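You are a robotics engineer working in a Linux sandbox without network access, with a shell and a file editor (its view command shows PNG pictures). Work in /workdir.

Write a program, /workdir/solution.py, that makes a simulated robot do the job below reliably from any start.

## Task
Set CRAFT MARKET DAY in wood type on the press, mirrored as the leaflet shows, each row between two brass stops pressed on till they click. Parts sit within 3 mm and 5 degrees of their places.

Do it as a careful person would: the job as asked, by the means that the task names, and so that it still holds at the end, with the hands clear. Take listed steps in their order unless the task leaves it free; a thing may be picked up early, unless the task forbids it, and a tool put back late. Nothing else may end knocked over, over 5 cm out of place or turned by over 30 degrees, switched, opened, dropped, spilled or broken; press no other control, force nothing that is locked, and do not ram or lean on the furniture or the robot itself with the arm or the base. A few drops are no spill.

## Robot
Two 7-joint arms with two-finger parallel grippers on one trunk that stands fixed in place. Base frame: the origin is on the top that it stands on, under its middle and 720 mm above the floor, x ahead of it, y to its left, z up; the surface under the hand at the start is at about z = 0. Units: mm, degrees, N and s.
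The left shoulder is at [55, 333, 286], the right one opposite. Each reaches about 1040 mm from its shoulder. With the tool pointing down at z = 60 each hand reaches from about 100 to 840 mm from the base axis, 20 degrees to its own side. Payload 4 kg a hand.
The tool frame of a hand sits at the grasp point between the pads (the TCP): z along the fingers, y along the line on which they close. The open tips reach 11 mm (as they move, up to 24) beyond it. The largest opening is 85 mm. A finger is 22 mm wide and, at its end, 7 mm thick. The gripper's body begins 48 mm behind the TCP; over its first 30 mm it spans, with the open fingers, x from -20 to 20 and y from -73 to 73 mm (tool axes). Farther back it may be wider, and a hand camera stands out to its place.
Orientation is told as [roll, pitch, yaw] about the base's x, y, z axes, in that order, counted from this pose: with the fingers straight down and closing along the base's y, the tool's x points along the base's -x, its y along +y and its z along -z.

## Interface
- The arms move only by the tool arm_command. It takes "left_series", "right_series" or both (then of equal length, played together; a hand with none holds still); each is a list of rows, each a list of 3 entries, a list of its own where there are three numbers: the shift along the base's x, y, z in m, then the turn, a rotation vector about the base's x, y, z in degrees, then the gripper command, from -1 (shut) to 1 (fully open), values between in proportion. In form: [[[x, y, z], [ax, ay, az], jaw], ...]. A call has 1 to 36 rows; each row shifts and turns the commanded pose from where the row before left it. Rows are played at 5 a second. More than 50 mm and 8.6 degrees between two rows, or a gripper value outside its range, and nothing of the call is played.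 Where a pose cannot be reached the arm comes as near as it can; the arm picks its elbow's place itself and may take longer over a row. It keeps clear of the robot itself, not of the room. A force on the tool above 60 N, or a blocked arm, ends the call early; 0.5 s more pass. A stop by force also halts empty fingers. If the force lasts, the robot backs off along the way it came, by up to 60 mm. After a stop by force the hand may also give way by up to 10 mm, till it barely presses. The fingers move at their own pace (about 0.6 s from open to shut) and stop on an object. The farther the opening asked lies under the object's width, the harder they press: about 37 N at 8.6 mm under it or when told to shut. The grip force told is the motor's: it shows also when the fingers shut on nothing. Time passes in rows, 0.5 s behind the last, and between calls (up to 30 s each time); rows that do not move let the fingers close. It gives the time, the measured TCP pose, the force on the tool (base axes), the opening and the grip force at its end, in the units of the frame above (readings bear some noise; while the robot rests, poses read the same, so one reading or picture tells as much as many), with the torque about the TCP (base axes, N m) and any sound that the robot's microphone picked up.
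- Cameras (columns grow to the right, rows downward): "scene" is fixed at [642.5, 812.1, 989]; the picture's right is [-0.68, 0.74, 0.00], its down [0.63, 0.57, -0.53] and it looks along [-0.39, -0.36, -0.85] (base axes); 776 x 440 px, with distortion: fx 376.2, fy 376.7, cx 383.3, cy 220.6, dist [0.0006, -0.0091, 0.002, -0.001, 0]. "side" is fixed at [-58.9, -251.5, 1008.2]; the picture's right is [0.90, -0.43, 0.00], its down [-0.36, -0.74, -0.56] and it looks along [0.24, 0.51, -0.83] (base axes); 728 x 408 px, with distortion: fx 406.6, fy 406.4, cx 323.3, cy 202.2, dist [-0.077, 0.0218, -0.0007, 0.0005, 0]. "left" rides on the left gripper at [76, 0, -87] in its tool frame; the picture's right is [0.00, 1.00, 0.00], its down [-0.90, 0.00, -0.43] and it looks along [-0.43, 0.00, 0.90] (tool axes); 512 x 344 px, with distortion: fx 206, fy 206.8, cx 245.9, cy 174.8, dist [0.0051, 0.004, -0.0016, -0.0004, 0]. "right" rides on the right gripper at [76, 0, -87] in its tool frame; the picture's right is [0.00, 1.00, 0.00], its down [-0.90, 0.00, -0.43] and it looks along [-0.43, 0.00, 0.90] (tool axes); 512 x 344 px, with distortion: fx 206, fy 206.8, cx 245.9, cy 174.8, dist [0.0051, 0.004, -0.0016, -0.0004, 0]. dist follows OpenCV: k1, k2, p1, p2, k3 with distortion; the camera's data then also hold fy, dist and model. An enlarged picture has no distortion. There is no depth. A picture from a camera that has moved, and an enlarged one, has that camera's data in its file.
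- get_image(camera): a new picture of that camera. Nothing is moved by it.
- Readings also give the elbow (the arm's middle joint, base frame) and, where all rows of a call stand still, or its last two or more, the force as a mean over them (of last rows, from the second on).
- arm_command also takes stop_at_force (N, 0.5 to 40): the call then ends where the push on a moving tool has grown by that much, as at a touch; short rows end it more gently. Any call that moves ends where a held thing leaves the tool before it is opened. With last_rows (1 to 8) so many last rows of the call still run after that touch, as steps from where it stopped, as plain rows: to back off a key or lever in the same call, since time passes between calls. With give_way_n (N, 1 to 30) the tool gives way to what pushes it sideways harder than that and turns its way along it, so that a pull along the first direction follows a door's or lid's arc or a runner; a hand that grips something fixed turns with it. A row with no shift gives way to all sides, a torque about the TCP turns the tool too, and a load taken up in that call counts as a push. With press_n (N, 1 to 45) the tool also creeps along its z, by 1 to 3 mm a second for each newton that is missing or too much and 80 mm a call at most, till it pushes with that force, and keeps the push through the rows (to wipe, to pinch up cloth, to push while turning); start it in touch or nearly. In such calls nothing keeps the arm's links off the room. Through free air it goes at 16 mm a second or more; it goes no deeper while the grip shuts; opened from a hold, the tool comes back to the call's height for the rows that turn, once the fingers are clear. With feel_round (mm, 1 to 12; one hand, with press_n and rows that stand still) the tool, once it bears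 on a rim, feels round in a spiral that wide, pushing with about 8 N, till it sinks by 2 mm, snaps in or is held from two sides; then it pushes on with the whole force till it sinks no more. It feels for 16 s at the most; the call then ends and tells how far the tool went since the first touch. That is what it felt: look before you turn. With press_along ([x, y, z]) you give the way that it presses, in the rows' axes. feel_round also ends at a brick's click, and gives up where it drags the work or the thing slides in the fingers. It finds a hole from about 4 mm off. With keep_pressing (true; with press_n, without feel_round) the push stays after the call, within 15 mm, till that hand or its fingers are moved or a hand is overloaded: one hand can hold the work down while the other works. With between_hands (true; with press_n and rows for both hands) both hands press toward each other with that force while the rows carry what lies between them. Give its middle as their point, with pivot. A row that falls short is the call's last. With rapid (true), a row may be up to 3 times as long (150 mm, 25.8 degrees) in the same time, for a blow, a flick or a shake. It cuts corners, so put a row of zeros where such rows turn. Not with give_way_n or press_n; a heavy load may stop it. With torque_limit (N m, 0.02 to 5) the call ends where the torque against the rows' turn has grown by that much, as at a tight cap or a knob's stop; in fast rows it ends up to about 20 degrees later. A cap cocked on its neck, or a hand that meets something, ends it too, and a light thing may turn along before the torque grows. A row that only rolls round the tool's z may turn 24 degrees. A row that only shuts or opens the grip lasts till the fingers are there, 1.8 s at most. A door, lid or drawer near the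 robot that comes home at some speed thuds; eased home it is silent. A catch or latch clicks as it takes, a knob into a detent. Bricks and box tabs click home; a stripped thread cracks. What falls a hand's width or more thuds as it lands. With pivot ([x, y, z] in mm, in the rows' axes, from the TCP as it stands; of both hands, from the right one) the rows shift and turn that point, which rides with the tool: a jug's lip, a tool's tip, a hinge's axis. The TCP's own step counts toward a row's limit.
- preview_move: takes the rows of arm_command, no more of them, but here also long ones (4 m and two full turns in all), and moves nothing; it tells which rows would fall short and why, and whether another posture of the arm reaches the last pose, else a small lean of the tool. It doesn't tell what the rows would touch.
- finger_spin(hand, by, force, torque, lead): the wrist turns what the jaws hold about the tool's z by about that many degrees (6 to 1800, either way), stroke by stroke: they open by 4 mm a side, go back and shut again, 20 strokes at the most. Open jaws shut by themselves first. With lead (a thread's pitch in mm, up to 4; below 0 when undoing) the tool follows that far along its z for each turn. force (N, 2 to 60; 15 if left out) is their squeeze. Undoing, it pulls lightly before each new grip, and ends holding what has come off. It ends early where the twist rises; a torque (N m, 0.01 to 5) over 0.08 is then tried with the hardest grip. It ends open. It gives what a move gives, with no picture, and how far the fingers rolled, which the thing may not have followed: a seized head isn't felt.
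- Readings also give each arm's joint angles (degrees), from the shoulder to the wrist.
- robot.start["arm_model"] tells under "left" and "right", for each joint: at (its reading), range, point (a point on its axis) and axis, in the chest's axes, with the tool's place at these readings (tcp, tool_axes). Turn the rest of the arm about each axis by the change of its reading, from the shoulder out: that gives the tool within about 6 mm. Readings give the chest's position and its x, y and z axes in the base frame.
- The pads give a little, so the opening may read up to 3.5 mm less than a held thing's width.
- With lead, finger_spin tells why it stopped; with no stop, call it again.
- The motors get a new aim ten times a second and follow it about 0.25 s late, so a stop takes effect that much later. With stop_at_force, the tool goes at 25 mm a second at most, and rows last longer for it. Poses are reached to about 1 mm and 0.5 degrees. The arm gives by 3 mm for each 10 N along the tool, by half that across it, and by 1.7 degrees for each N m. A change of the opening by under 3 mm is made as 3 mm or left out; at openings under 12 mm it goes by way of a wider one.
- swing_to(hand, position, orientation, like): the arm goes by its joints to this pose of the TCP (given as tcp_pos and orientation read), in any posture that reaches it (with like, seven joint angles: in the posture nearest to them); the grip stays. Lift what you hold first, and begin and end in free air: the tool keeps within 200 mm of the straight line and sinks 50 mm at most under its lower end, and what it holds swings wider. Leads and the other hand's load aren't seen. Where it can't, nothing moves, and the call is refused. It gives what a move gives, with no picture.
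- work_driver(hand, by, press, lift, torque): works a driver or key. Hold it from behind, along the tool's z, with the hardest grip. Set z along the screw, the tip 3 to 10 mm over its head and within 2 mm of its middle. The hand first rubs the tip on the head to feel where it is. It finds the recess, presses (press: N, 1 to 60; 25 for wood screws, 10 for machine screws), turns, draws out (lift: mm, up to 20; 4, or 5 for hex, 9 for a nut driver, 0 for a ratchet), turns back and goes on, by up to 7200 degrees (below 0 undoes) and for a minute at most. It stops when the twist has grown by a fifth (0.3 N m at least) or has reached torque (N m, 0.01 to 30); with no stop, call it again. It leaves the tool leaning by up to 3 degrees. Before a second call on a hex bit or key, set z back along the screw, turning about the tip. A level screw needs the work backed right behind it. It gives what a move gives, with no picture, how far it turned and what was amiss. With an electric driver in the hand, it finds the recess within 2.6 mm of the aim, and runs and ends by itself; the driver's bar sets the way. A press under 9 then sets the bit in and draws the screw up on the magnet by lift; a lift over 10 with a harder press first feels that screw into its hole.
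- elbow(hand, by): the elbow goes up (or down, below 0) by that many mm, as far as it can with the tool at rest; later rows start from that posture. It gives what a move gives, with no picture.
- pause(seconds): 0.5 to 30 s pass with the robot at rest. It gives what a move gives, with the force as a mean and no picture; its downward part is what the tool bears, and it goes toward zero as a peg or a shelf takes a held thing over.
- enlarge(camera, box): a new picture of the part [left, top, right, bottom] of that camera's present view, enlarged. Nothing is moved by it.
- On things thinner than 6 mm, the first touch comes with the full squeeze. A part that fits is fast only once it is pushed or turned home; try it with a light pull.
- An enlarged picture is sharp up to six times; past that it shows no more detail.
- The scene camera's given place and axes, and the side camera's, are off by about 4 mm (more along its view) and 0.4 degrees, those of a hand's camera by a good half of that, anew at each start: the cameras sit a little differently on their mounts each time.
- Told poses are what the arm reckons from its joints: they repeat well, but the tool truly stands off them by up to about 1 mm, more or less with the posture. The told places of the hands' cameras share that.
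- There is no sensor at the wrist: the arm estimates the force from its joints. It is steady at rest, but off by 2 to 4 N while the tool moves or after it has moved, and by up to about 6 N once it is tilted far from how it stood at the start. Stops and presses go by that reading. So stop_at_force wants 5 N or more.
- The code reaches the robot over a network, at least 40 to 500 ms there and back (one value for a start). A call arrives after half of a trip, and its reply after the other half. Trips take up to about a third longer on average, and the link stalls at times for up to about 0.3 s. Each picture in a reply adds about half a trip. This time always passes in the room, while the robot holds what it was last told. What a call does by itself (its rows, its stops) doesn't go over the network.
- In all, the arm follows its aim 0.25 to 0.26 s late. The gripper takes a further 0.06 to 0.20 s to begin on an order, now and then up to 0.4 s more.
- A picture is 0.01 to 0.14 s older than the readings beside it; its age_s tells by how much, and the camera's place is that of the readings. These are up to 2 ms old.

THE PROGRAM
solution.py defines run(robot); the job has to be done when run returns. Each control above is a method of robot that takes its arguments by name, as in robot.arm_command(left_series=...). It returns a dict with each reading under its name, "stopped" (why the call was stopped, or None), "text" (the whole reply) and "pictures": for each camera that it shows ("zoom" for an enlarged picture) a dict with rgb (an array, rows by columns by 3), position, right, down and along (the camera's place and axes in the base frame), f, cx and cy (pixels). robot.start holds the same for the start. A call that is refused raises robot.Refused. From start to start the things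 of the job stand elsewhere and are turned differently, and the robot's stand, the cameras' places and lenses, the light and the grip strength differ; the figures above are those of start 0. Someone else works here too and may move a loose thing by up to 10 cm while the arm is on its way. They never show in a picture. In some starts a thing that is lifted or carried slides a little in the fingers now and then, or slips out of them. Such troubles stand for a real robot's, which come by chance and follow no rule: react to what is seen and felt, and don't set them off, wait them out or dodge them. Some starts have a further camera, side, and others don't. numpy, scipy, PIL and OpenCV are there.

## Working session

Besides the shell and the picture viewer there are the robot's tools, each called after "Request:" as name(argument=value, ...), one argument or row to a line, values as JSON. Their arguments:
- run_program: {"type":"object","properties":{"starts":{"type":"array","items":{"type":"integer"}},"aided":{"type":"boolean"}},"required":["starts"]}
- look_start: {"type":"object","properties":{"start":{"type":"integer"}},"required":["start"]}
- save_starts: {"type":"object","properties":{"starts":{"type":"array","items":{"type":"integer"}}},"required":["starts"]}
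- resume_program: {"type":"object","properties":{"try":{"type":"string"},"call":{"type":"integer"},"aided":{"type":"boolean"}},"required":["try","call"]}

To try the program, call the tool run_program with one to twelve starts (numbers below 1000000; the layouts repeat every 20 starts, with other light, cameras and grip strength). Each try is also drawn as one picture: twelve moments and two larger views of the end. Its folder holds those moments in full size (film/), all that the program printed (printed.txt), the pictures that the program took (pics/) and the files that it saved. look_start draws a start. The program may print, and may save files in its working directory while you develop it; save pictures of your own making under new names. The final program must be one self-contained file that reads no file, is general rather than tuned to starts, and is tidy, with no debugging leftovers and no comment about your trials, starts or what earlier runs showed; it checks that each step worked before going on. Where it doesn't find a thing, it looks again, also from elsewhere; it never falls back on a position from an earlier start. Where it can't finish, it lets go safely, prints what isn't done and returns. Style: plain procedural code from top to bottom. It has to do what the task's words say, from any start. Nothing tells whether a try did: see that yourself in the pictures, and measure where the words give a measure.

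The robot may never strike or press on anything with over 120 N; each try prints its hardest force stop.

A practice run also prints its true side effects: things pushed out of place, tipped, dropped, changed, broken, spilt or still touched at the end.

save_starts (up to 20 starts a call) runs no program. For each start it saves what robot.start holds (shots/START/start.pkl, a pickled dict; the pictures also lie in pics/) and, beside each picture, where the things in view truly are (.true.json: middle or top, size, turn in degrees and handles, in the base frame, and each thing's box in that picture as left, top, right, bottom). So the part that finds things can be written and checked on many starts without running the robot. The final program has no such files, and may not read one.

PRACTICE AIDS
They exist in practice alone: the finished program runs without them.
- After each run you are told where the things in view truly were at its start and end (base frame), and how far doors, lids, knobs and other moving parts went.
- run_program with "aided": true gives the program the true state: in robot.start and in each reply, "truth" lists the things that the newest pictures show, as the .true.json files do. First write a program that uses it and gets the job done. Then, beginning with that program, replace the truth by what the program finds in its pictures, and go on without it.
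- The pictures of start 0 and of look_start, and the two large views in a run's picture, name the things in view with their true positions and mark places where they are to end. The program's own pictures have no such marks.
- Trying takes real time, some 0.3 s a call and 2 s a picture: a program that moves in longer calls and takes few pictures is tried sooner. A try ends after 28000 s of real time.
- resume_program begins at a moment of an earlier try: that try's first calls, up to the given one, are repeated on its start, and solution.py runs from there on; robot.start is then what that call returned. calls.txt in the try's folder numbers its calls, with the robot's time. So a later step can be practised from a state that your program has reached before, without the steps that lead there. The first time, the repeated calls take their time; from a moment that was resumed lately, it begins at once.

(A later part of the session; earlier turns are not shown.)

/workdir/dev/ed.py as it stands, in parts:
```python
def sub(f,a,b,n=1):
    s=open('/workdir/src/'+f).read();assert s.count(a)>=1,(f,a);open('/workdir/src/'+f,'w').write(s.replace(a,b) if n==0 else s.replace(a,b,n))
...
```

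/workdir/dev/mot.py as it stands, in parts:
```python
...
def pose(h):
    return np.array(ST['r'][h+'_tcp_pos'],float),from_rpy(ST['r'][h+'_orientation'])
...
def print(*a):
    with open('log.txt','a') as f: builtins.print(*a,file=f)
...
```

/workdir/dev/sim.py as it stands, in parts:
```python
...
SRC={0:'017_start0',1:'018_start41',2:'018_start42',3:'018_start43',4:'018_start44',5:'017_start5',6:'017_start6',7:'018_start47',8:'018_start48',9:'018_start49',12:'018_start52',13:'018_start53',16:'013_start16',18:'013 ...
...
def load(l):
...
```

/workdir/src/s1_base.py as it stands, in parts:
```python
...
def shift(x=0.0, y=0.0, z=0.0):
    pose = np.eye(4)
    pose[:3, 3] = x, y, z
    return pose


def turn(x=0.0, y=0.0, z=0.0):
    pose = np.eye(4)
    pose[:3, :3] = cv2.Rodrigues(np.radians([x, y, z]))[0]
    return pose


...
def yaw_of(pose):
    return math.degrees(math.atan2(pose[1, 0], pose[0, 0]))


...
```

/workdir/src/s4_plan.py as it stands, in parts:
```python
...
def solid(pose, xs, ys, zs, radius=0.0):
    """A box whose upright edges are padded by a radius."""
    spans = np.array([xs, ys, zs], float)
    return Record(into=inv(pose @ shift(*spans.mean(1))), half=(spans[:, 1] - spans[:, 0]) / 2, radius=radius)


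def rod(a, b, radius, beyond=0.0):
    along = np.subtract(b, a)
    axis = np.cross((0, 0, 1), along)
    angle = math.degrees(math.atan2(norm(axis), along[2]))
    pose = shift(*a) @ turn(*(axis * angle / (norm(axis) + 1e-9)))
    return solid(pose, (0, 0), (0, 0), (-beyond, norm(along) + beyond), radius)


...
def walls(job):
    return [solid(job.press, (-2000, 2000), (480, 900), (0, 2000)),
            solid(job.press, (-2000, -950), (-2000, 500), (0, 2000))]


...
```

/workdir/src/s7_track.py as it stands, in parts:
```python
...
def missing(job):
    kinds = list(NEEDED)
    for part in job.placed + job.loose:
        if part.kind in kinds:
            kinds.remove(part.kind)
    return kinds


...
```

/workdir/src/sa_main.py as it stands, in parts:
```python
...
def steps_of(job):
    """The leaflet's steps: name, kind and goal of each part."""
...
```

```bash
cd /workdir && cat src/s9_hand.py src/sa_main.py
```

```text
# ---------------------------------------------------------------- handling a part

def settle(job, hand, goal):
    """Moves to a tool pose nearby and makes up for what the arm falls short."""
    for _ in range(2):
        if norm(six_of(inv(goal) @ tool_now(job, hand))) > 0.5:
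            move(job, hand, goal)


def push(job, hand, force, seconds, **options):
    rows = rows_through(job, hand, [np.eye(4)] * round(5 * seconds + 1))
    return play(job, hand, rows, press_n=force, press_along=[0, 0, -1], **options)


def height_over(job, hand, tool):
    return tool_now(job, hand)[2, 3] - tool[2, 3]


def is_holding(job, plan):
    return opening_now(job, plan.hand) > 8


def shun(job, plan, pose):
    """Notes that the planned grip did not work at this pose of the part."""
    job.shunned.append((plan.hand, pose @ plan.grip))
    return False


def loaded_shape(plan):
    return hand_shape(round(plan.span)) + (balls(apply(plan.in_hand, hull_of(plan.kind))),)


def can_deliver(job, plan):
    """Whether the arm, now above the part, would get through the rest of the plan."""
    hand, over_end = plan.hand, raised(plan.kind, plan.end) @ plan.grip
    things = obstacles(job, hand, plan.part)
    for climb in (0, 60, 250):
        ways = routes(job, hand, tool_now(job, hand), over_end, loaded_shape(plan), things, climb, twist_now(job, hand))
        for way in itertools.islice(ways, 0, 30, 6):
            down = way[-1] - (0, 0, over_end[2, 3] - (plan.end @ plan.grip)[2, 3], 0, 0, 0)
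            if can_follow(job, hand, np.vstack([way, down])):
                return True
    return False


def see_again(job, pic, part):
    """The pose of a loose part in a picture from close by; None if it is not there."""
    for other in take_in(job, pic):
        if coincide(other, part):
            return other.pose if other.kind == part.kind and not is_stray(part) else None
    pose, share = fit([pic], part.pose, part_edges(part.kind), (1.5, 1.5, 1.5, 2, 2, 2), [(0, 3, 1), (1, 3, 1), (2, 3, 1)])
    return pose if share > 0.55 else None


def pick_up(job, plan):
    """Looks at the part from above, grips it and lifts it; False if things are not as planned."""
    hand, kind, part = plan.hand, plan.kind, plan.part
    set_opening(job, hand, plan.span + JAW_ROOM)
    if not reach(job, hand, raised(kind, plan.start) @ plan.grip):
        return shun(job, plan, plan.start)
    if not can_deliver(job, plan):
        return shun(job, plan, plan.end)
    pic = look(job, hand, centre_of(part), 1.5)
    pose = see_again(job, pic, part)
    if pose is None:
        return doubt(job, part)
    start = pose @ inv(part.pose) @ plan.start
    forget(job, part)
    part = Record(kind=kind, pose=pose, range=0.0)
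    job.loose.append(part)
    tool = pic.to_arm @ start @ plan.grip
    if norm(six_of(inv(plan.start) @ start)) > 10:
        return False
    if clearance(job, hand, tool[None], hand_shape(round(plan.span + JAW_ROOM)), obstacles(job, hand, part))[0] < 0:
        return shun(job, plan, plan.start)
    # The fingers come down within the plane of their pads.
    above = shift(*(28 * ((0, 0, 1) - tool[2, 1] * tool[:3, 1]))) @ tool
    move(job, hand, above)
    move(job, hand, tool, 5, stop_at_force=8)
    gripped = norm(six_of(inv(tool) @ tool_now(job, hand))) < 2.5
    if gripped:
        set_opening(job, hand, 0)
        gripped = -4 < opening_now(job, hand) - plan.span < 2.5
    if not gripped:
        set_opening(job, hand, plan.span + JAW_ROOM)
        move(job, hand, shift(z=15) @ above)
        shun(job, plan, plan.start)
        return doubt(job, part)
    plan.in_hand = inv(tool_now(job, hand)) @ pic.to_arm @ start
    plan.in_hand[1, 3] = inv(plan.grip)[1, 3]
    forget(job, part)
    job.held = plan
    move(job, hand, pic.to_arm @ raised(kind, start) @ plan.grip, 20)
    return True


def let_go(job, plan, rise):
    set_opening(job, plan.hand, plan.span + JAW_ROOM)
    job.held = None
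    move(job, plan.hand, shift(z=rise) @ tool_now(job, plan.hand))


def carry(job, plan, pose):
    """Takes the held part to above a pose, low over the bench if there is such a way."""
    for climb in (0, 60, 250):
        goal = raised(plan.kind, pose) @ plan.grip
        if is_holding(job, plan) and travel(job, plan.hand, goal, loaded_shape(plan), climb=climb):
            return is_holding(job, plan)
    return False


def lay_down(job, plan, pose):
    """Lays the held part on the bench; it may have slid in the fingers on the way."""
    hand, tool = plan.hand, pose @ plan.grip
    if not carry(job, plan, pose):
        return False
    move(job, hand, shift(z=30) @ tool)
    move(job, hand, shift(z=-8) @ tool, 3, stop_at_force=6)
    if not is_holding(job, plan):
        return False
    if height_over(job, hand, tool) > 22:
        move(job, hand, raised(plan.kind, pose) @ plan.grip)
        return False
    let_go(job, plan, 45)
    job.loose.append(Record(kind=plan.kind, pose=shift(z=-lowest(plan.kind, pose)) @ pose, range=np.inf))
    return True


def free_hand(job):
    """Lays down what a hand still holds; tells whether there was nothing to lose or that worked."""
    plan = job.held
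    if plan is None:
        return True
    hand, here = plan.hand, tool_now(job, plan.hand) @ inv(plan.grip)
    if is_holding(job, plan):
        move(job, hand, shift(z=max(CARRY_HEIGHT - lowest(plan.kind, here), 0)) @ tool_now(job, hand))
        poses, costs = strain_on_bench(job, plan, free_spots(job))
        costs += [apart(pose, here) / 200 for pose in poses]
        costs += abs(wrap(headings(poses @ plan.grip) - headings(tool_now(job, hand)))) / 200
        for index in np.argsort(costs)[:60:10]:
            if is_holding(job, plan) and lay_down(job, plan, poses[index]):
                return True
    if is_holding(job, plan):
        move(job, hand, shift(z=-lowest(plan.kind, tool_now(job, hand) @ inv(plan.grip))) @ tool_now(job, hand), 3, stop_at_force=6)
    job.hints.insert(0, tool_now(job, hand)[:3, 3])
    let_go(job, plan, 40)
    return False


# ---------------------------------------------------------------- setting a part on the press

def find_press_again(job, pic, part, press, spread):
    """The press as a picture shows it round a part, which counts for more than what the arm reckons."""
    edges = press_edges([(other.kind, inv(job.press) @ other.pose) for other in job.placed if other is not part])
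    return fit([cover(pic, [apply(part.pose, body_of(part.kind))], 3)], press, edges, spread * np.repeat((1, 0.2), 3))


def find_held(pic, kind, expected):
    """The pose of the held part, which may have slid and swung between the pads, and its share of edges."""
    spread = (1.5, 1.5, 1, 1, 1, 0.01) if kind == STOP else (2, 1, 2, 0.5, 3, 0.5)
    search = [(0, 6, 1), (1, 2, 1), (2, 4, 1)] + ([] if kind == STOP else [(4, 8, 2)])
    best, most = fit([pic], expected, part_edges(kind, EITHER), spread, search)
    if most < 0.75:
        for x, z, angle in itertools.product((0, -6, 6), (0, -7) if kind == STOP else (0, -7, -14), (0, -18, 18)):
            guess = expected @ shift(x, 0, z) @ middle_of(kind) @ turn(y=angle) @ inv(middle_of(kind))
            pose, share = fit([pic], guess, part_edges(kind, EITHER), spread, search)
            if share > most + 0.1:
                best, most = pose, share
    return best, most


def sight(job, plan):
    """Finds the held part and the press from one place; gives the part's goal in the arm's reckoning, or None."""
    hand, kind = plan.hand, plan.kind
    wide, close = look(job, hand), look(job, hand, (plan.end + tool_now(job, hand) @ plan.in_hand)[:3, 3] / 2, 2.2)
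    pose, share = find_held(close, kind, close.tool @ plan.in_hand)
    press, press_share = find_press_again(job, wide, Record(kind=kind, pose=pose), job.press, 1.5)
    if share < 0.55 or press_share < 0.45:
        return None
    press, _ = find_press_again(job, close, Record(kind=kind, pose=pose), press, 0.4)
    plan.in_hand = inv(close.tool) @ pose
    place = close.to_arm @ press @ inv(job.press) @ plan.end
    # The arm knows the height better than a camera that looks from above.
    place[2, 3] = plan.end[2, 3]
    return place


def leeway(job, plan):
    """The sideways shift with which a part comes down clear of its neighbour in the row."""
    side = np.sign((inv(job.press) @ plan.end)[0, 3]) if plan.kind == STOP else -1
    lag = max((-(inv(part.goal) @ part.pose)[0, 3] for part in job.placed if apart(part.goal, plan.end) < 50), default=0)
    return shift(*(side * np.clip(2 + lag, 2.5, 6) * job.press[:3, 0]))


def seat_letter(job, plan, tool):
    """Lowers the letter onto the bar beside its place and slides it up to its neighbour."""
    hand, beside = plan.hand, leeway(job, plan) @ tool
    move(job, hand, shift(z=max(height_over(job, hand, tool) - 8, 30)) @ beside)
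    move(job, hand, shift(z=7) @ beside, 5, stop_at_force=8)
    if height_over(job, hand, tool) > 10 or not is_holding(job, plan):
        return False
    settle(job, hand, shift(z=7) @ beside)
    move(job, hand, shift(z=-3.5) @ beside, 1.5, stop_at_force=5)
    if height_over(job, hand, tool) > 1.6 and is_holding(job, plan):
        # The letter may stand on top of the bar: feel across it for the groove.
        across = [shift(*(1.5 * math.sin(angle) * job.press[:3, 1])) for angle in np.linspace(0, 2 * np.pi, 17)]
        play(job, hand, rows_through(job, hand, across), press_n=6, press_along=[0, 0, -1])
    if height_over(job, hand, tool) > 2.6 or not is_holding(job, plan):
        return False
    home = shift(z=height_over(job, hand, tool) + 0.3) @ shift(*(0.4 * job.press[:3, 0])) @ tool
    move(job, hand, home, 1, stop_at_force=8)
    return True


def seat_stop(job, plan, tool):
    """Lowers the stop beside the end of its row, brings it over its pin and slips it on."""
    hand, beside = plan.hand, leeway(job, plan) @ tool
    move(job, hand, shift(z=max(height_over(job, hand, tool) - 8, 26)) @ beside)
    move(job, hand, shift(z=11.5) @ beside, 4, stop_at_force=8)
    if height_over(job, hand, tool) > 13.5 or not is_holding(job, plan):
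        return False
    settle(job, hand, shift(z=11.5) @ tool)
    push(job, hand, 9, 1.8)
    if height_over(job, hand, tool) > 4.5 and is_holding(job, plan):
        push(job, hand, 10, 1, feel_round=3)
    return height_over(job, hand, tool) < 4.5 and is_holding(job, plan)


def deliver(job, plan):
    """Carries the held part to its goal, seats it and lets go; gives its place in the arm's reckoning, or None."""
    hand, seat = plan.hand, seat_stop if plan.kind == STOP else seat_letter
    if carry(job, plan, plan.end):
        over = tool_now(job, hand)
        for aside in (0, 0, 0.7, -0.7):
            place = sight(job, plan)
            if place is not None:
                tool = place @ shift(y=aside) @ inv(plan.in_hand)
                gap = clearance(job, hand, (plan.end @ inv(plan.in_hand))[None], hand_shape(round(plan.span)),
                                obstacles(job, hand))[0]
                if gap < -2 or not can_follow(job, hand, straight_to(job, hand, tool)):
                    break
                if seat(job, plan, tool):
                    let_go(job, plan, 36)
                    return place
            if not is_holding(job, plan):
                break
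            move(job, hand, shift(z=-height_over(job, hand, over)) @ tool_now(job, hand))
    if is_holding(job, plan):
        shun(job, plan, plan.end)
    return None


def press_home(job, part, place, first_hand, clicks):
    """Presses on the middle of a stop with shut fingers, in various ways till it clicks; tells whether it did."""
    choices = list(itertools.product((0, -20, 10, 20, 30, 40, 50), (0, -2, 2, -4, 4)))
    tips = np.array([shift(aside) @ turn(y=tilt) @ DOWN @ shift(11 * np.sign(tilt), 0, -tip_of(0)) for tilt, aside in choices])
    top = shift(*place[:2, 3], STOP_SEAT + STOP_HEIGHT + 2) @ turn(z=yaw_of(place))
    tools = (lookalikes(STOP, top)[:, None] @ tips).reshape(-1, 4, 4)
    poorness = np.resize([(tilt / 25) ** 2 + (tilt != 0) + (aside / 2) ** 2 for tilt, aside in choices], len(tools))
    costs = {hand: strain(job, hand, tools, hand_shape(0), obstacles(job, hand, part, parked=True), (-2, 10)) + poorness
             + abs(wrap(headings(tools) - headings(tool_now(job, hand)))) / 90 + 3 * (hand != first_hand) for hand in HANDS}
    for _ in range(6):
        hand = min(HANDS, key=lambda hand: costs[hand].min())
        if job.clicks > clicks or not np.isfinite(costs[hand].min()):
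            break
        tool = tools[costs[hand].argmin()]
        costs[hand] += 4 * np.exp(-abs(wrap(headings(tools) - headings(tool))) / 30)
        set_opening(job, hand, 0)
        if reach(job, hand, shift(z=5) @ tool):
            for force in (25, 35, 45):
                if job.clicks == clicks:
                    push(job, hand, force, 2)
            move(job, hand, shift(z=25) @ tool)
    return job.clicks > clicks


def in_place(job, pic, part):
    """Measures where a set letter lies; False if it is off or can't be made out."""
    if share_in_sight(pic, part) < 0.7 or norm(centre_of(part) - pic.pose[:3, 3]) > 260:
        return False
    press, press_share = find_press_again(job, pic, part, job.press, 1.5)
    goal = press @ inv(job.press) @ part.goal
    pose, share = fit([pic], goal, part_edges(part.kind), (2, 2, 1.5, 2, 1, 2), [(0, 5, 1), (1, 2, 1), (2, 4, 1)])
    if share < 0.5 or press_share < 0.45:
        return False
    off = six_of(inv(goal) @ pose)
    sits = bool(np.all(abs(off) < (4.5, 2, 3.5, 3.5, 5, 3)))
    part.pose = part.goal @ (shift(off[0]) if sits else nudge(off))
    return sits


def first_astray(job, parts, pic=None):
    """Looks over set letters, from several sides where in doubt; gives the first that is not in its place."""
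    for part in parts:
        for distance_off in (170, 200, 180, None):
            if pic is not None and in_place(job, pic, part):
                break
            if distance_off is None:
                return part
            pic = scan(job, centre_of(part), distance_off, 1.5)
    return None


# ---------------------------------------------------------------- the job

def steps_of(job):
    """The leaflet's steps: name, kind and goal of each part."""
    stops = [Record(name=f"the {'right' if x > 0 else 'left'} stop of {word}", kind=STOP, goal=job.press @ shift(x, y, STOP_SEAT))
             for (x, y), (word, _) in zip(PINS, ROWS * 2)]
    letters = []
    for (word, y), (x, _) in zip(ROWS, PINS):
        x -= WIDTH[STOP] / 2 + PLAY
        for kind in word:
            letters.append(Record(name=f"the {kind} of {word}", kind=kind, goal=job.press @ shift(x - WIDTH[kind] / 2, y, BED)))
            x -= WIDTH[kind] + PLAY
    return stops[:3] + letters + stops[3:]


def open_steps(job):
    return [step for step in job.steps if all(step.name != part.name for part in job.placed)]


def set_letters(job):
    return [part for part in job.placed if part.kind != STOP]


def take_back(job, part):
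    """Counts a part that is not in its place as loose again, and with it the letters that follow in its row."""
    for other in list(job.placed):
        x, y, _ = (inv(part.goal) @ other.goal)[:3, 3]
        if other is part or (other.kind != STOP and part.kind != STOP and abs(y) < 20 and x < 0):
            job.placed = [kept for kept in job.placed if kept is not other]
            job.loose.append(Record(kind=other.kind, pose=other.pose, range=np.inf))


def set_part(job, step, plan):
    """Sets the held part and checks that it sits."""
    clicks = job.clicks
    place = deliver(job, plan)
    if place is None:
        job.upset = True
        return
    part = Record(**vars(step), pose=step.goal)
    job.placed.append(part)
    if step.kind == STOP:
        sits = press_home(job, part, place, plan.hand, clicks)
    else:
        sits = first_astray(job, [part], look(job, plan.hand, centre_of(part), 1.2)) is None
    if sits:
        job.shunned = []
        # Before the last stops close the rows, all letters are looked over once more.
        job.upset |= step is job.steps[-4]
    else:
        shun(job, plan, plan.end)
        take_back(job, part)


def work_on(job, step):
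    """One move toward a step: putting a stray part right, laying the part down for a better grip, or setting it."""
    if all(part.kind != step.kind for part in job.loose):
        search(job, [step.kind], 14)
    strays = [part for part in job.loose if is_stray(part)]
    plan = rescue_plan(job, strays[-1]) if strays else choose_plan(job, step.kind, step.goal)
    if plan is None:
        raise Trouble("a part that is needed can't be found or reached")
    if not pick_up(job, plan):
        return
    if plan.final:
        set_part(job, step, plan)
    elif not lay_down(job, plan, plan.end):
        shun(job, plan, plan.end)
    if not free_hand(job):
        job.upset = True
        search(job, [plan.kind], 14)


def get_ready(job):
    job.press, _ = find_press(job.views)
    job.leaflet, _ = find_leaflet(job.views, job.press)
    for hand in HANDS:
        job.home[hand] = home_of(job, hand)
    calibrate(job)
    survey(job)
    job.steps = steps_of(job)


def set_type(job):
    tries = collections.Counter()
    while open_steps(job):
        if job.upset and not any(is_stray(part) for part in job.loose):
            job.upset = False
            part = first_astray(job, set_letters(job))
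            if part:
                take_back(job, part)
        step = open_steps(job)[0]
        tries[step.name] += 1
        if tries[step.name] > 25:
            raise Trouble(f"{step.name} does not go into its place")
        work_on(job, step)
    part = first_astray(job, set_letters(job))
    if part:
        take_back(job, part)
        raise Trouble(f"{part.name} is not seen in its place")


def run(robot):
    job = new_job(robot)
    try:
        get_ready(job)
        set_type(job)
    except (Trouble, robot.Refused) as trouble:
        print("Gave up:", trouble)
        print("Not done:", ", ".join(step.name for step in open_steps(job)) or "the whole job")
    try:
        free_hand(job)
        for hand in HANDS:
            park(job, hand)
    except (Trouble, robot.Refused) as trouble:
        print("The hands could not be taken away:", trouble)
```

```bash
cd /workdir && cat dev/hooks.py dev/sim.py dev/ed.py dev/an.sh dev/v1.py dev/lib.py; ls runs | tail -30
```

```text
import pickle as _pk, time as _tm, traceback as _tb
np.set_printoptions(precision=2,suppress=True,linewidth=200)
_LOG=open('log.txt','a',buffering=1);_PICS=[];_J=[None];_T0=_tm.time()
def log(*a):
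    j=_J[0];print(f"[{j.now['clock'] if j else 0:6.1f} {_tm.time()-_T0:4.0f} p{len(_PICS)}]",*a,file=_LOG)
def _wrap(name,after,before=None):
    f=globals()[name]
    def g(*a,**k):
        if before: before(*a,**k)
        r=f(*a,**k);after(r,*a,**k);return r
    globals()[name]=g
_LAST=[None];_REF=[np.eye(4)];_FITLOG=[False]
def _newjob(r,robot):
    _J[0]=r;e=robot.enlarge
    def enlarge(**k): _LAST[0]=e(**k);return _LAST[0]
    robot.enlarge=enlarge;el=robot.elbow;sw=robot.swing_to
    def elbow(**k):
        h=k['hand'];a=r.now;b=el(**k);log('    elbow',k,a[h+'_elbow'],b[h+'_elbow'],b['stopped']);return b
    def swing_to(**k): log('!swing',k);return sw(**k)
    robot.elbow=elbow;robot.swing_to=swing_to
_wrap('new_job',_newjob)
def _look(r,job,hand,*a,**k):
    shot=dict(_LAST[0]['pictures']['zoom'])
    _PICS.append(dict(shot=shot,hand=hand,mount=job.mount[hand].copy(),balance=job.balance[hand].copy(),opening=opening_now(job,hand),press=job.press.copy(),truth=_LAST[0].get('truth'),leaflet=job.leaflet,
        placed=[(p.kind,p.pose.copy()) for p in job.placed],loose=[(p.kind,p.pose.copy()) for p in job.loose],fits=[]));r.index=len(_PICS)-1
_wrap('look',_look)
def _pp(job,pose): return coords_of(inv(job.press)@pose).round()
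def _play(r,job,hand,rows,**k):
    n=job.now;extra=[l[:150] for l in n['text'].split('\n') if not l.startswith(('left','right','clock','chest'))]
    d=(inv(job.press)[:3,:3]@(tool_now(job,hand)-_REF[0])[:3,3])
    if k: log('    play',hand,{a:b for a,b in k.items() if a!='press_along'},d,n[hand+'_ft_force'],n[hand+'_gripper_width'],[e[:60] for e in extra])
    elif not r or extra: log('!   play',hand,_pp(job,tool_now(job,hand)),n[hand+'_ft_force'],n[hand+'_gripper_width'],extra)
_wrap('play',_play)
_wrap('travel',lambda r,job,hand,goal,*a,**k:log('   travel' if r else '!  travel',hand,_pp(job,goal),r,np.round(job.now[hand+'_joint angles']),k.get('climb','')))
def can_follow(job,hand,waypoints):
    reply=job.robot.preview_move(**{hand+"_series":rows_through(job,hand,steps_along(waypoints,400,60))})
    ok="fall short" not in reply["text"]
    if not ok: log('!   preview',hand,waypoints.round().astype(int).tolist(),reply['text'][:200].replace('\n',' '))
    return ok
_fit=fit
def fit(pics,pose,edges_of,*a,**k):
    r=_fit(pics,pose,edges_of,*a,**k);pic=pics[0]
    if _FITLOG[0]:
        if _FITLOG[0] is True: log('    fit',six_of(inv(pose)@r[0]),round(r[1],2))
        if hasattr(pic,'index'): _PICS[pic.index]['fits'].append((r[0],edges_of(pic,r[0])))
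    return r
def _logged(name):
    f=globals()[name]
    def g(*a,**k):
        _FITLOG[0]=True
        try: return f(*a,**k)
        finally: _FITLOG[0]=False
    globals()[name]=g
_logged('sight');_logged('in_place')
_fh=find_held
def find_held(pic,kind,e):
    _FITLOG[0]=False;r=_fh(pic,kind,e);_FITLOG[0]=True;log('    held',six_of(inv(e)@r[0]),round(r[1],2));_PICS[pic.index]['fits'].append((r[0],part_edges(kind)(pic,r[0])));return r
def _state(job):
    st={k:v for k,v in vars(job).items() if k not in('robot','views','lens')};st['now']={k:v for k,v in job.now.items() if k not in('pictures','truth')};return st
def _plan(r,job,kind,goal):
    if r is None: log('!plan None',kind);_pk.dump(_state(job),open('stuck.pkl','wb'));return
    _REF[0]=r.start@r.grip
    log(' plan' if r.final else '!plan relay',kind,r.hand,round(r.cost,2),r.span,coords_of(r.grip).round(),_pp(job,r.start@r.grip),_pp(job,r.end@r.grip))
_wrap('choose_plan',_plan)
_wrap('work_on',lambda *a:None,lambda job,step:log('STEP',step.name))
def _resc(r,job,part):
    log('!stray',part.kind,six_of(inv(job.press)@part.pose).round(),'lean',round(lean_of(part.pose)),'low',round(lowest(part.kind,part.pose),1));_plan(r,job,part.kind,None)
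_wrap('rescue_plan',_resc)
_ANY=[]
def _any(r,pics,known,kinds,spot):
    log('!match_any',kinds,apply(inv(_J[0].press),spot).round(),[p.index for p in pics],r and (r.kind,(r.pose@middle_of(r.kind))[:3,3].round(1),round(lean_of(r.pose)),round(r.share,2)))
    _ANY.append(([p.index for p in pics],known,kinds,spot,r));_pk.dump(_ANY,open('any.pkl','wb'))
    if r:
        for p in pics: _PICS[p.index]['fits'].append((r.pose,part_edges(r.kind)(p,r.pose)))
_wrap('match_anyhow',_any)
_wrap('take_back',lambda r,job,part:log('! take_back',part.name))
_wrap('pick_up',lambda r,job,p:log('  picked' if r else '! picked',r,opening_now(job,p.hand),six_of(p.in_hand@p.grip)))
def _sight(r,job,p):
    if r is None: log('! sight failed')
    else: _REF[0]=r@inv(p.in_hand);d=six_of(p.in_hand@p.grip);log('! slid' if norm(d[:3])>4 or norm(d[3:])>4 else '  sight',six_of(inv(p.end)@r),'in hand',d)
_wrap('sight',_sight)
for _n in('seat_letter','seat_stop','deliver','press_home','lay_down','carry','can_deliver'): _wrap(_n,lambda r,*a,_n=_n,**k:(r is None or r is False or r is np.False_) and log('! '+_n,r))
_wrap('in_place',lambda r,job,pic,part:log('  in_place',part.kind,r,six_of(inv(part.goal)@part.pose)))
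_wrap('scan',lambda r,job,t,*d:log(' scan',apply(inv(job.press),t).round(),r is not None,missing(job),len(job.loose),[apply(inv(job.press),h)[:2].round().tolist() for h in job.hints]))
_wrap('doubt',lambda *a:None,lambda job,p:log('! doubt',p.kind))
_wrap('free_hand',lambda *a:None,lambda job:job.held and log('! free_hand',is_holding(job,job.held),_pp(job,tool_now(job,job.held.hand))))
_wrap('survey',lambda r,job:_pk.dump(_state(job),open('job.pkl','wb')))
_run=run
def run(robot):
    try: _run(robot)
    except Exception: print(_tb.format_exc());log('!',_tb.format_exc())
    log('END');_pk.dump(_PICS,open('pics.pkl','wb'))
import os;os.environ['OMP_NUM_THREADS']='1'
exec(open('/workdir/dev/lib.py').read())
import multiprocessing as mp
cv2.setNumThreads(1)
SRC={0:'017_start0',1:'018_start41',2:'018_start42',3:'018_start43',4:'018_start44',5:'017_start5',6:'017_start6',7:'018_start47',8:'018_start48',9:'018_start49',12:'018_start52',13:'018_start53',16:'013_start16',18:'013_start18'}
for d in sorted(glob.glob('/workdir/runs/0[2-9]*/job.pkl')): SRC[int(d.split('start')[1].split('/')[0])%20]=d.split('/')[-2]
class Refused(Exception): pass
def put(job,hand,tool):
    a=posture(job,hand,tool[None]);n=job.now=dict(job.now);n[hand+'_tcp_pos']=tool[:3,3].copy();n[hand+'_orientation']=Rotation.from_matrix((tool@DOWN)[:3,:3]).as_euler('xyz',degrees=True)
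    old=twist_now(job,hand);tw=old+wrap(a.twist[0]-old);n[hand+'_joint angles']=[0,0,0,0,0,0,tw*job.twist_sign[hand]];n[hand+'_elbow']=a.elbow[0]
def play(job,hand,rows,**k):
    for d,r,j in rows:
        assert norm(r)<8.6 and norm(d)<.05,(d,r)
        t=tool_now(job,hand);u=turn(*r)@t;u[:3,3]=t[:3,3]+1000*np.array(d);put(job,hand,u);job.rows+=1
    job.now[hand+'_gripper_width']=job.opening[hand] or job.span
    return True
can_follow=lambda *a:True
def look(job,hand,*a): t=tool_now(job,hand);return Record(to_arm=np.eye(4),tool=t)
see_again=lambda job,pic,part:part.pose
sight=lambda job,plan:plan.end
seat_letter=seat_stop=lambda job,plan,tool:move(job,plan.hand,tool)
def push(job,*a,**k): job.clicks+=1
first_astray=lambda *a:None
def search(job,kinds,n): job.out.append(f'SEARCH{kinds}')
_pu=pick_up
def pick_up(job,plan):
    job.span=plan.span;r=_pu(job,plan)
    job.out.append(f"{plan.kind[0]}{'' if plan.final else '>'}{'' if r else '!'}:{plan.hand[0]}{coords_of(plan.grip)[4]:.0f}"+(f'({plan.cost:.0f})' if plan.cost>4 else ''))
    if VERB: print(job.out[-1],coords_of(plan.start@plan.grip).round(),coords_of(plan.end@plan.grip).round(),round(plan.cost,1))
    return r
def load(l):
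    d=f'/workdir/runs/{SRC[l]}';J=pickle.load(open(d+'/job.pkl','rb'));P=pickle.load(open(d+'/pics.pkl','rb'))
    job=Record(**{**dict(held=None,clicks=0,upset=False,hints=[],scans=[],shunned=[],base_sign=dict(left=-1,right=1)),**J});job.views=[pic_of(r) for r in P[:12]];job.out=[];job.rows=0;job.span=0
    def swing_to(hand,position,orientation,like):
        job.out.append('SWING');job.now[hand+'_joint angles']=[0]*7;put(job,hand,tools_from([*position,orientation[2],0,0])[0]);return job.now
    job.robot=Record(Refused=Refused,swing_to=swing_to)
    for h in HANDS:
        job.home[h]=home_of(job,h);job.now[h+'_joint angles']=[0]*7;put(job,h,job.home[h])
    job.steps=steps_of(job);return job
def work(l):
    job=load(l);t=time.time()
    try: set_type(job)
    except Trouble as e: job.out.append(f'TROUBLE {e} {open_steps(job)[0].name}')
    return f"{l}: rows {job.rows} t {time.time()-t:.0f} "+' '.join(job.out)
VERB=False
if __name__=='__main__':
    ls=[int(a) for a in sys.argv[1:] if a!='v'] or sorted(SRC);VERB='v' in sys.argv
    for r in mp.Pool(2).imap(work,ls): print(r,flush=True)
def sub(f,a,b,n=1):
    s=open('/workdir/src/'+f).read();assert s.count(a)>=1,(f,a);open('/workdir/src/'+f,'w').write(s.replace(a,b) if n==0 else s.replace(a,b,n))
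def func(f,name,new):
    import re
    s=open('/workdir/src/'+f).read();m=re.search(r'^def '+name+r'\(.*?(?=^(?:def |@|# ---|[A-Z_]+ = )|\Z)',s,re.S|re.M);assert m,(f,name)
    open('/workdir/src/'+f,'w').write(s[:m.start()]+(new.strip('\n')+'\n\n\n' if new else '')+s[m.end():])
#!/bin/bash
# anomalies with their step
for d in runs/$1_start${2:-*}; do echo "== $d"; awk '/STEP/{s=$0;sub(/.*STEP the /,"",s);next} /\] !|\] END/{l=$0;sub(/ +[0-9]+ p/," p",l); if(s!=p){print "  # " s;p=s}; print substr(l,1,'${3:-150}')}' $d/log.txt; done
exec(open('/workdir/dev/lib.py').read())
# usage: v1.py run "[(start,i),...]" cols [scale] [mask]
run=sys.argv[1];ims=[];cache={};k=float(sys.argv[4]) if len(sys.argv)>4 else 1
for s,i in eval(sys.argv[2]):
    P=cache.setdefault(s,None) or R(run,s);cache[s]=P
    r=P[i];pic=pic_of(r)
    items=[(pose,part_edges(kk)(pic,pose),(0,0,255)) for kk,pose in r['loose']]+[(pose,e,(255,0,0)) for pose,e in r['fits']]
    im=draw(pic,items,k=k,mask=len(sys.argv)>5);cv2.putText(im,f'{s}/{i}',(5,20),0,.6,(255,255,0),2);ims.append(im)
sheet(ims,int(sys.argv[3]) if len(sys.argv)>3 else 3,'/workdir/dev/a.png')
import sys,pickle,glob,time,json
sys.path.insert(0,'/workdir/dev')
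from show import sheet
for f in sorted(glob.glob('/workdir/src/s*.py')): exec(compile(open(f).read(),f,'exec'))
np.set_printoptions(precision=2,suppress=True,linewidth=170)
L=lambda r:pickle.load(open(glob.glob(f'/workdir/runs/{r}*/pics.pkl')[0],'rb'))
CAM0=np.eye(4);CAM0[:3,:3]=np.array([[0,1,0],[-0.9033,0,-0.429],[-0.429,0,0.9033]]).T;CAM0[:3,3]=76,0,-87
def draw(pic,items,k=1,mask=True):
    im=np.clip(pic.rgb,0,255).astype(np.uint8)
    if mask: im[pic.free==0]=im[pic.free==0]//2+np.uint8([60,0,60])
    im=cv2.resize(im,None,fx=k,fy=k,interpolation=cv2.INTER_CUBIC)
    for pose,e,col in items:
        uv=(project(pic,apply(pose,e[:,:6].reshape(-1,2,3)))+.5)*k-.5
        for a,b in uv:
            if abs(a).max()<9000 and abs(b).max()<9000: cv2.line(im,tuple(np.int32(a*8)),tuple(np.int32(b*8)),col,1,cv2.LINE_AA,3)
    return im
def R(run,start): return pickle.load(open(glob.glob(f'/workdir/runs/{run}_start{start}/pics.pkl')[0],'rb'))
def pic_of(r,mask=True):
    p=picture_from(r['shot'],r['mount'],r['balance']);p.tool=p.told@inv(CAMERA)
    return cover(p,[apply(p.tool,b) for b in gripper_blocks(r['opening'])]) if mask else p
013_start2
013_start3
013_start4
013_start5
013_start6
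013_start7
014_start0
015_start0
015_start22
016_start0
016_start22
016_start6
017_start0
017_start22
017_start4
017_start5
017_start6
018_start41
018_start42
018_start43
018_start44
018_start45
018_start47
018_start48
018_start49
018_start52
018_start53
019_start2
020_start2
021_start16
```

```bash
cd /workdir && ls -la --time-style=full-iso runs | tail -8; ls -la --time-style=full-iso runs/021_start16 | head -20; ls -la --time-style=full-iso src solution.py; ls -lat --time-style=full-iso dev | head -12; tail -30 solution.py; sed -n '/^def fixtures/,/^def arm_solids/p' src/s4_plan.py
```

```text
drwxr-xr-x  4 agent agent 4096 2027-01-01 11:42:06.173975649 +0000 018_start47
drwxr-xr-x  4 agent agent 4096 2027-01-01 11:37:45.289964646 +0000 018_start48
drwxr-xr-x  4 agent agent 4096 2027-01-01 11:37:13.041963285 +0000 018_start49
drwxr-xr-x  4 agent agent 4096 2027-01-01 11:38:23.609966262 +0000 018_start52
drwxr-xr-x  4 agent agent 4096 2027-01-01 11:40:55.041972649 +0000 018_start53
drwxr-xr-x  4 agent agent 4096 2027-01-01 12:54:15.274158244 +0000 019_start2
drwxr-xr-x  4 agent agent 4096 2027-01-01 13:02:45.410179760 +0000 020_start2
drwxr-xr-x  3 agent agent 4096 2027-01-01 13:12:55.746205503 +0000 021_start16
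total 12
drwxr-xr-x  3 agent agent 4096 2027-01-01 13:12:55.746205503 +0000 .
drwxr-xr-x 54 agent agent 4096 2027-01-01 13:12:54.742205461 +0000 ..
drwxr-xr-x  2 agent agent 4096 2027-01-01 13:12:55.738205503 +0000 pics
-rw-r--r-- 1 agent agent 87401 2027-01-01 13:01:43.802177162 +0000 solution.py

src:
total 124
drwxr-xr-x  2 agent agent  4096 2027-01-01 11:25:10.367353635 +0000 .
drwxr-xr-x 11 agent agent  4096 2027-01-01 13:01:43.718177158 +0000 ..
-rw-r--r--  1 agent agent  7821 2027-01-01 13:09:57.136974310 +0000 s1_base.py
-rw-r--r--  1 agent agent  9138 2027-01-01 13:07:51.989142597 +0000 s2_fit.py
-rw-r--r--  1 agent agent 10226 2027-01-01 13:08:48.753511488 +0000 s3_find.py
-rw-r--r--  1 agent agent  6255 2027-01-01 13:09:09.519966542 +0000 s3b_any.py
-rw-r--r--  1 agent agent 12794 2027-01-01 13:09:57.135696049 +0000 s4_plan.py
-rw-r--r--  1 agent agent  4563 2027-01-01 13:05:12.048551809 +0000 s5_move.py
-rw-r--r--  1 agent agent  5398 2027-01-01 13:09:57.136273850 +0000 s6_prep.py
-rw-r--r--  1 agent agent  5396 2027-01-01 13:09:57.136191929 +0000 s7_track.py
-rw-r--r--  1 agent agent  8393 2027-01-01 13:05:12.049324060 +0000 s8_grip.py
-rw-r--r--  1 agent agent 14147 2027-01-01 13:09:57.135321329 +0000 s9_hand.py
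-rw-r--r--  1 agent agent  4207 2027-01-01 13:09:57.136721610 +0000 sa_main.py
total 18404
-rw-r--r--  1 agent agent 1650719 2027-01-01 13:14:06.742208498 +0000 a.png
-rw-r--r--  1 agent agent     351 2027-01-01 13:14:05.780700694 +0000 m3.py
drwxr-xr-x  2 agent agent    4096 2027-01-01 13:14:05.778208457 +0000 .
-rw-r--r--  1 agent agent    2062 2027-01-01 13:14:04.842208418 +0000 m2.py
-rw-r--r--  1 agent agent     351 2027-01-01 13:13:47.686207694 +0000 mast.py
-rw-r--r--  1 agent agent     682 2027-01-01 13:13:05.488947530 +0000 m1.py
-rw-r--r--  1 agent agent    3046 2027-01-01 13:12:14.712298082 +0000 sim.py
-rw-r--r--  1 agent agent     462 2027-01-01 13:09:57.142197970 +0000 g5.py
-rw-r--r--  1 agent agent     886 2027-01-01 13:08:48.758195086 +0000 g4.py
-rw-r--r--  1 agent agent    1715 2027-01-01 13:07:51.998192692 +0000 g3.py
-rw-r--r--  1 agent agent     974 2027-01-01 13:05:12.056070594 +0000 g2.py
        print("Not done:", ", ".join(step.name for step in open_steps(job)) or "the whole job")
    try:
        free_hand(job)
        for hand in HANDS:
            park(job, hand)
    except (Trouble, robot.Refused) as trouble:
        print("The hands could not be taken away:", trouble)


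def run(robot):
    job = new_job(robot)
    job.press, _ = find_press(job.views)
    job.leaflet, _ = find_leaflet(job.views, job.press)
    for hand in HANDS:
        job.home[hand] = home_of(job, hand)
    h='left';park(job,h);home=job.home[h];b=posture(job,h,home[None]).bearing[0]*job.base_sign[h]
    def sw(like,p):
        t=job.now['clock']
        try:
            job.now=robot.swing_to(hand=h,position=p[:3,3].tolist(),orientation=[0.,0.,float(coords_of(p)[3])],like=like)
            print(round(t,1),job.now['clock'],job.now[h+'_joint angles'],job.now[h+'_elbow']);return True
        except robot.Refused as e: print('refused',e)
    print(job.now[h+'_joint angles'])
    for radius,z,same in((240,200,False),(240,200,True),(300,200,False)):
        for k in range(3):
            if sw([float(b)-20,19,-25,85,-172,-78,173],home): break
        t=home.copy();d=home[:2,3]-job.shoulder[h][:2];t[:2,3]=job.shoulder[h][:2]+d/norm(d)*radius;t[2,3]=z
        print('travel',travel(job,h,t),job.now[h+'_joint angles'])
        sw([float(b),0,0,105,0,75,0],t if same else home)
        travel(job,h,home)
def fixtures(job):
    """The bench, the press, the leaflet, the wall with its shelf, and the robot's fixed parts."""
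    press, base = job.press, np.eye(4)
    things = [solid(base, (-3000, 3000), (-3000, 3000), (-500, 0)),
              solid(press, (-172, 172), (-118, 215), (0, BED)),
              rod(*apply(press, [(-150, 172, 66), (150, 172, 66)]), 24),
              solid(press, (-167, 167), (163, 181), (0, 144)),
              solid(press, (-800, 800), (305, 500), (772, 1100)),
              solid(press, (380, 1000), (300, 500), (0, 75)),
              solid(base, (0, 0), (0, 0), (0, 48), 58),
              solid(base, (0, 0), (0, 0), (0, 100), 36),
              solid(base, (-85, 50), (-10, 10), (82, 122), 32),
              rod((0, 0, 110), (-200, 0, 900), 32)] + walls(job)
    for side in (-1, 1):
        things.append(solid(press @ shift(160 * side), (-11, 11), (-118, 215), (0, 31)))
        things.append(solid(press @ shift(159 * side), (-11, 11), (140, 205), (0, 99)))
        things.append(solid(press @ shift(540 * side), (-15, 15), (420, 500), (650, 780)))
        things += [solid(press @ shift(181 * side, y), (-12, 12), (-13, 13), (0, 14)) for y in (-98, 170)]
    things += [solid(press, (-148, 148), (y - 4, y + 4), (0, BAR_TOP)) for _, y in ROWS]
    things += [solid(press, (x, x), (y, y), (0, PIN_TOP), 3) for x, y in PINS]
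    for x, y, _ in job.shoulder.values():
        things += [solid(base, (x, x), (y, y), (0, 345), 56), solid(base, (x - 66, x), (y - 32, y + 32), (0, 150))]
    if job.leaflet is None:
        return things + [solid(press, (-800, -100), (100, 500), (0, 275))]
    return things + [solid(job.leaflet @ turn(x=-LEAFLET_LEAN), (-225, 225), (-8, 20), (-10, 310)),
                     solid(job.leaflet, (-225, 225), (65, 200), (0, 150))]


def arm_solids(job, hand, tool):
```

```bash
cd /workdir && cp -r src src_019 && python3 - <<'E'
exec(open('dev/ed.py').read())
sub('s4_plan.py','''              solid(base, (0, 0), (0, 0), (0, 48), 58),
              solid(base, (0, 0), (0, 0), (0, 100), 36),
              solid(base, (-85, 50), (-10, 10), (82, 122), 32),
              rod((0, 0, 110), (-200, 0, 900), 32)] + walls(job)''','''              solid(base, (0, 0), (0, 0), (0, 47), 53),
              solid(base, (0, 0), (0, 0), (0, 100), 38),
              solid(base, (-83, 78), (-29, 29), (91, 110)),
              solid(base, (-83, -83), (0, 0), (91, 120), 36),
              rod((0, 0, 107), (-225, 0, 900), 27)] + walls(job)''')
E
cat > dev/t16.py <<'E'
exec(open('/workdir/dev/sim.py').read().split("if __name__")[0])
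import json
for l in (16,18):
    job=load(l)
    T=json.load(open(glob.glob(f'/workdir/shots/{l}/**/*scene*.true.json',recursive=True)[0]))
    print(l,missing(job))
    print([(t.get('name'),t.get('centre'),t.get('turn')) for t in (T if isinstance(T,list) else T.get('things',T))][:30])
    print([(p.kind,p.pose[:2,3].round(),round(yaw_of(p.pose))) for p in job.loose])
E
python3 dev/t16.py
```

```text
16 ['R']
[('wooden letter c', [686.0, 187.0, 12.0], None), ('wooden letter r', [-122.0, -30.0, 12.0], None), ('wooden letter a', [655.0, -56.0, 12.0], None), ('wooden letter f', [-84.0, 136.0, 12.0], None), ('wooden letter t', [777.0, 17.0, 12.0], None), ('wooden letter m', [88.0, 155.0, 12.0], None), ('wooden letter a', [816.0, -69.0, 12.0], None), ('wooden letter r', [-12.0, 120.0, 12.0], None), ('wooden letter k', [739.0, -69.0, 12.0], None), ('wooden letter e', [78.0, -185.0, 12.0], None), ('wooden letter t', [669.0, 78.0, 12.0], None), ('wooden letter d', [96.0, -5.0, 12.0], None), ('wooden letter a', [71.0, 80.0, 12.0], None), ('wooden letter y', [594.0, 199.0, 12.0], None), ('brass stop', [166.0, 167.0, 7.0], None), ('brass stop', [150.0, 51.0, 7.0], None)]
[('D', array([96., -4.]), 139), ('E', array([  78., -184.]), 168), ('stop', array([119., -94.]), -180), ('M', array([ 88., 156.]), 172), ('A', array([72., 80.]), -51), ('stop', array([167., 168.]), -180), ('stop', array([150.,  52.]), -180), ('Y', array([593., 198.]), 180), ('T', array([777.,  16.]), -170), ('T', array([669.,  78.]), -175), ('stop', array([572., 122.]), -180), ('A', array([817., -68.]), -177), ('A', array([655., -56.]), -121), ('K', array([740., -68.]), 48), ('stop', array([599.,  25.]), -180), ('R', array([-12., 121.]), -157), ('F', array([-84., 136.]), 179), ('stop', array([564.,  75.]), -180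), ('C', array([686., 187.]), 170)]
18 ['F']
[('wooden letter c', [817.0, 111.0, 12.0], None), ('wooden letter r', [-55.0, -101.0, 12.0], None), ('wooden letter a', [582.0, 19.0, 12.0], None), ('wooden letter f', [-123.0, 12.0, 12.0], None), ('wooden letter t', [745.0, 83.0, 12.0], None), ('wooden letter m', [-20.0, 187.0, 12.0], None), ('wooden letter a', [821.0, -61.0, 12.0], None), ('wooden letter r', [-33.0, 112.0, 12.0], None), ('wooden letter k', [753.0, 1.0, 12.0], None), ('wooden letter e', [40.0, -87.0, 12.0], None), ('wooden letter t', [593.0, 113.0, 12.0], None), ('wooden letter d', [126.0, -29.0, 12.0], None), ('wooden letter a', [62.0, 167.0, 12.0], None), ('wooden letter y', [633.0, 215.0, 12.0], None), ('brass stop', [138.0, 184.0, 7.0], None), ('brass stop', [140.0, -92.0, 7.0], None)]
[('D', array([125., -30.]), 170), ('stop', array([140., -92.]), 180), ('M', array([-19., 187.]), 166), ('A', array([ 64., 167.]), -172), ('R', array([-32., 111.]), 163), ('stop', array([139., 183.]), 180), ('stop', array([112.,  63.]), 180), ('A', array([582.,  17.]), 175), ('K', array([754.,  -1.]), 164), ('Y', array([633., 215.]), 165), ('A', array([822., -61.]), 160), ('T', array([745.,  83.]), -106), ('T', array([593., 113.]), -164), ('stop', array([593., -94.]), 180), ('R', array([ -54., -102.]), -163), ('E', array([ 41., -88.]), 94), ('stop', array([459., 188.]), 180), ('C', array([818., 111.]), 161), ('stop', array([601., -36.]), 180)]
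```

```bash
cd /workdir && python3 - <<'E'
import json,glob
for l in (16,18):
    T=json.load(open(glob.glob(f'/workdir/shots/{l}/**/*scene*.true.json',recursive=True)[0]))
    T=T if isinstance(T,list) else T.get('things',T)
    print(T[1]);print(T[3]);print(T[0])
E
```

```text
{'name': 'wooden letter r', 'centre': [-122.0, -30.0, 12.0], 'size': [33.0, 51.0, 23.0], 'yaw': -143.0, 'tilt': 0, 'foot_top_z': [0.0, 23.0], 'box': [571, 105, 583, 119]}
{'name': 'wooden letter f', 'centre': [-84.0, 136.0, 12.0], 'size': [25.0, 51.0, 23.0], 'yaw': 178.0, 'tilt': 0, 'foot_top_z': [0.0, 23.0], 'box': [606, 139, 634, 161]}
{'name': 'wooden letter c', 'centre': [686.0, 187.0, 12.0], 'size': [31.0, 51.0, 23.0], 'yaw': 170.0, 'tilt': 0, 'foot_top_z': [0.0, 23.0], 'box': [373, 346, 405, 383]}
{'name': 'wooden letter r', 'centre': [-55.0, -101.0, 12.0], 'size': [33.0, 51.0, 23.0], 'yaw': -163.0, 'tilt': 0, 'foot_top_z': [0.0, 23.0], 'box': [357, 109, 366, 120]}
{'name': 'wooden letter f', 'centre': [-123.0, 12.0, 12.0], 'size': [25.0, 51.0, 23.0], 'yaw': 163.0, 'tilt': 0, 'foot_top_z': [0.0, 23.0], 'box': [394, 102, 401, 111]}
{'name': 'wooden letter c', 'centre': [817.0, 111.0, 12.0], 'size': [31.0, 51.0, 23.0], 'yaw': 161.0, 'tilt': 0, 'foot_top_z': [0.0, 23.0], 'box': [387, 349, 416, 377]}
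```

```bash
cd /workdir && python3 - <<'E'
s=open('dev/sim.py').read()
s=s.replace("    job.steps=steps_of(job);return job","""    if SRC[l].startswith('013'):
        k,x,y,a={16:('R',-122,-30,-143),18:('F',-123,12,163)}[l];job.loose.append(Record(kind=k,pose=shift(x,y)@turn(z=a),range=0))
    job.steps=steps_of(job);return job""")
open('dev/sim.py','w').write(s)
E
timeout 570 python3 dev/sim.py 16 18
```

```text
16: rows 610 t 69 s:r0 s:r0 s:l0 C:l0 R:r0 A:r0 F:r-10 T:l0 M:r30 A:r20 R!:r-20 R!:r20 R>!:r40(4) R!:r-20(6) R>!:r50(6) R>!:r30(7) R!:r-20(9) R>!:r50(10) R!:r20(10) R>!:r30(12) R!:r-20(13) R>!:r45(14) R!:r-20(16) R>!:r40(16) R!:r20(18) R>!:r50(19) R>!:r30(21) R!:r-20(21) R>!:r45(23) R!:r20(23) R!:r-20(24) R>!:r50(26) R>!:r30(27) R!:r-20(29) R>!:r40(29) TROUBLE the R of MARKET does not go into its place the R of MARKET
18: rows 358 t 67 s:r0 s:r0 s:l0 C:l20 R:r0 A:l0 F!:l-20 F!:l30 F>!:r40 F>!:l50(5) F!:l-20(6) F!:l20(6) F>!:r30(6) F>!:r50(7) F>!:l40(8) F>!:r45(11) F>!:l45(12) F!:l-20(12) F!:l30(13) F>!:r30(13) F!:l20(15) F>!:r50(16) F>!:l50(16) F!:l-20(16) F>!:r30(19) F>!:l50(21) F>!:r50(21) F!:l20(21) F!:l-20(22) F>!:r40(23) F>!:l40(23) TROUBLE the F of CRAFT does not go into its place the F of CRAFT
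```

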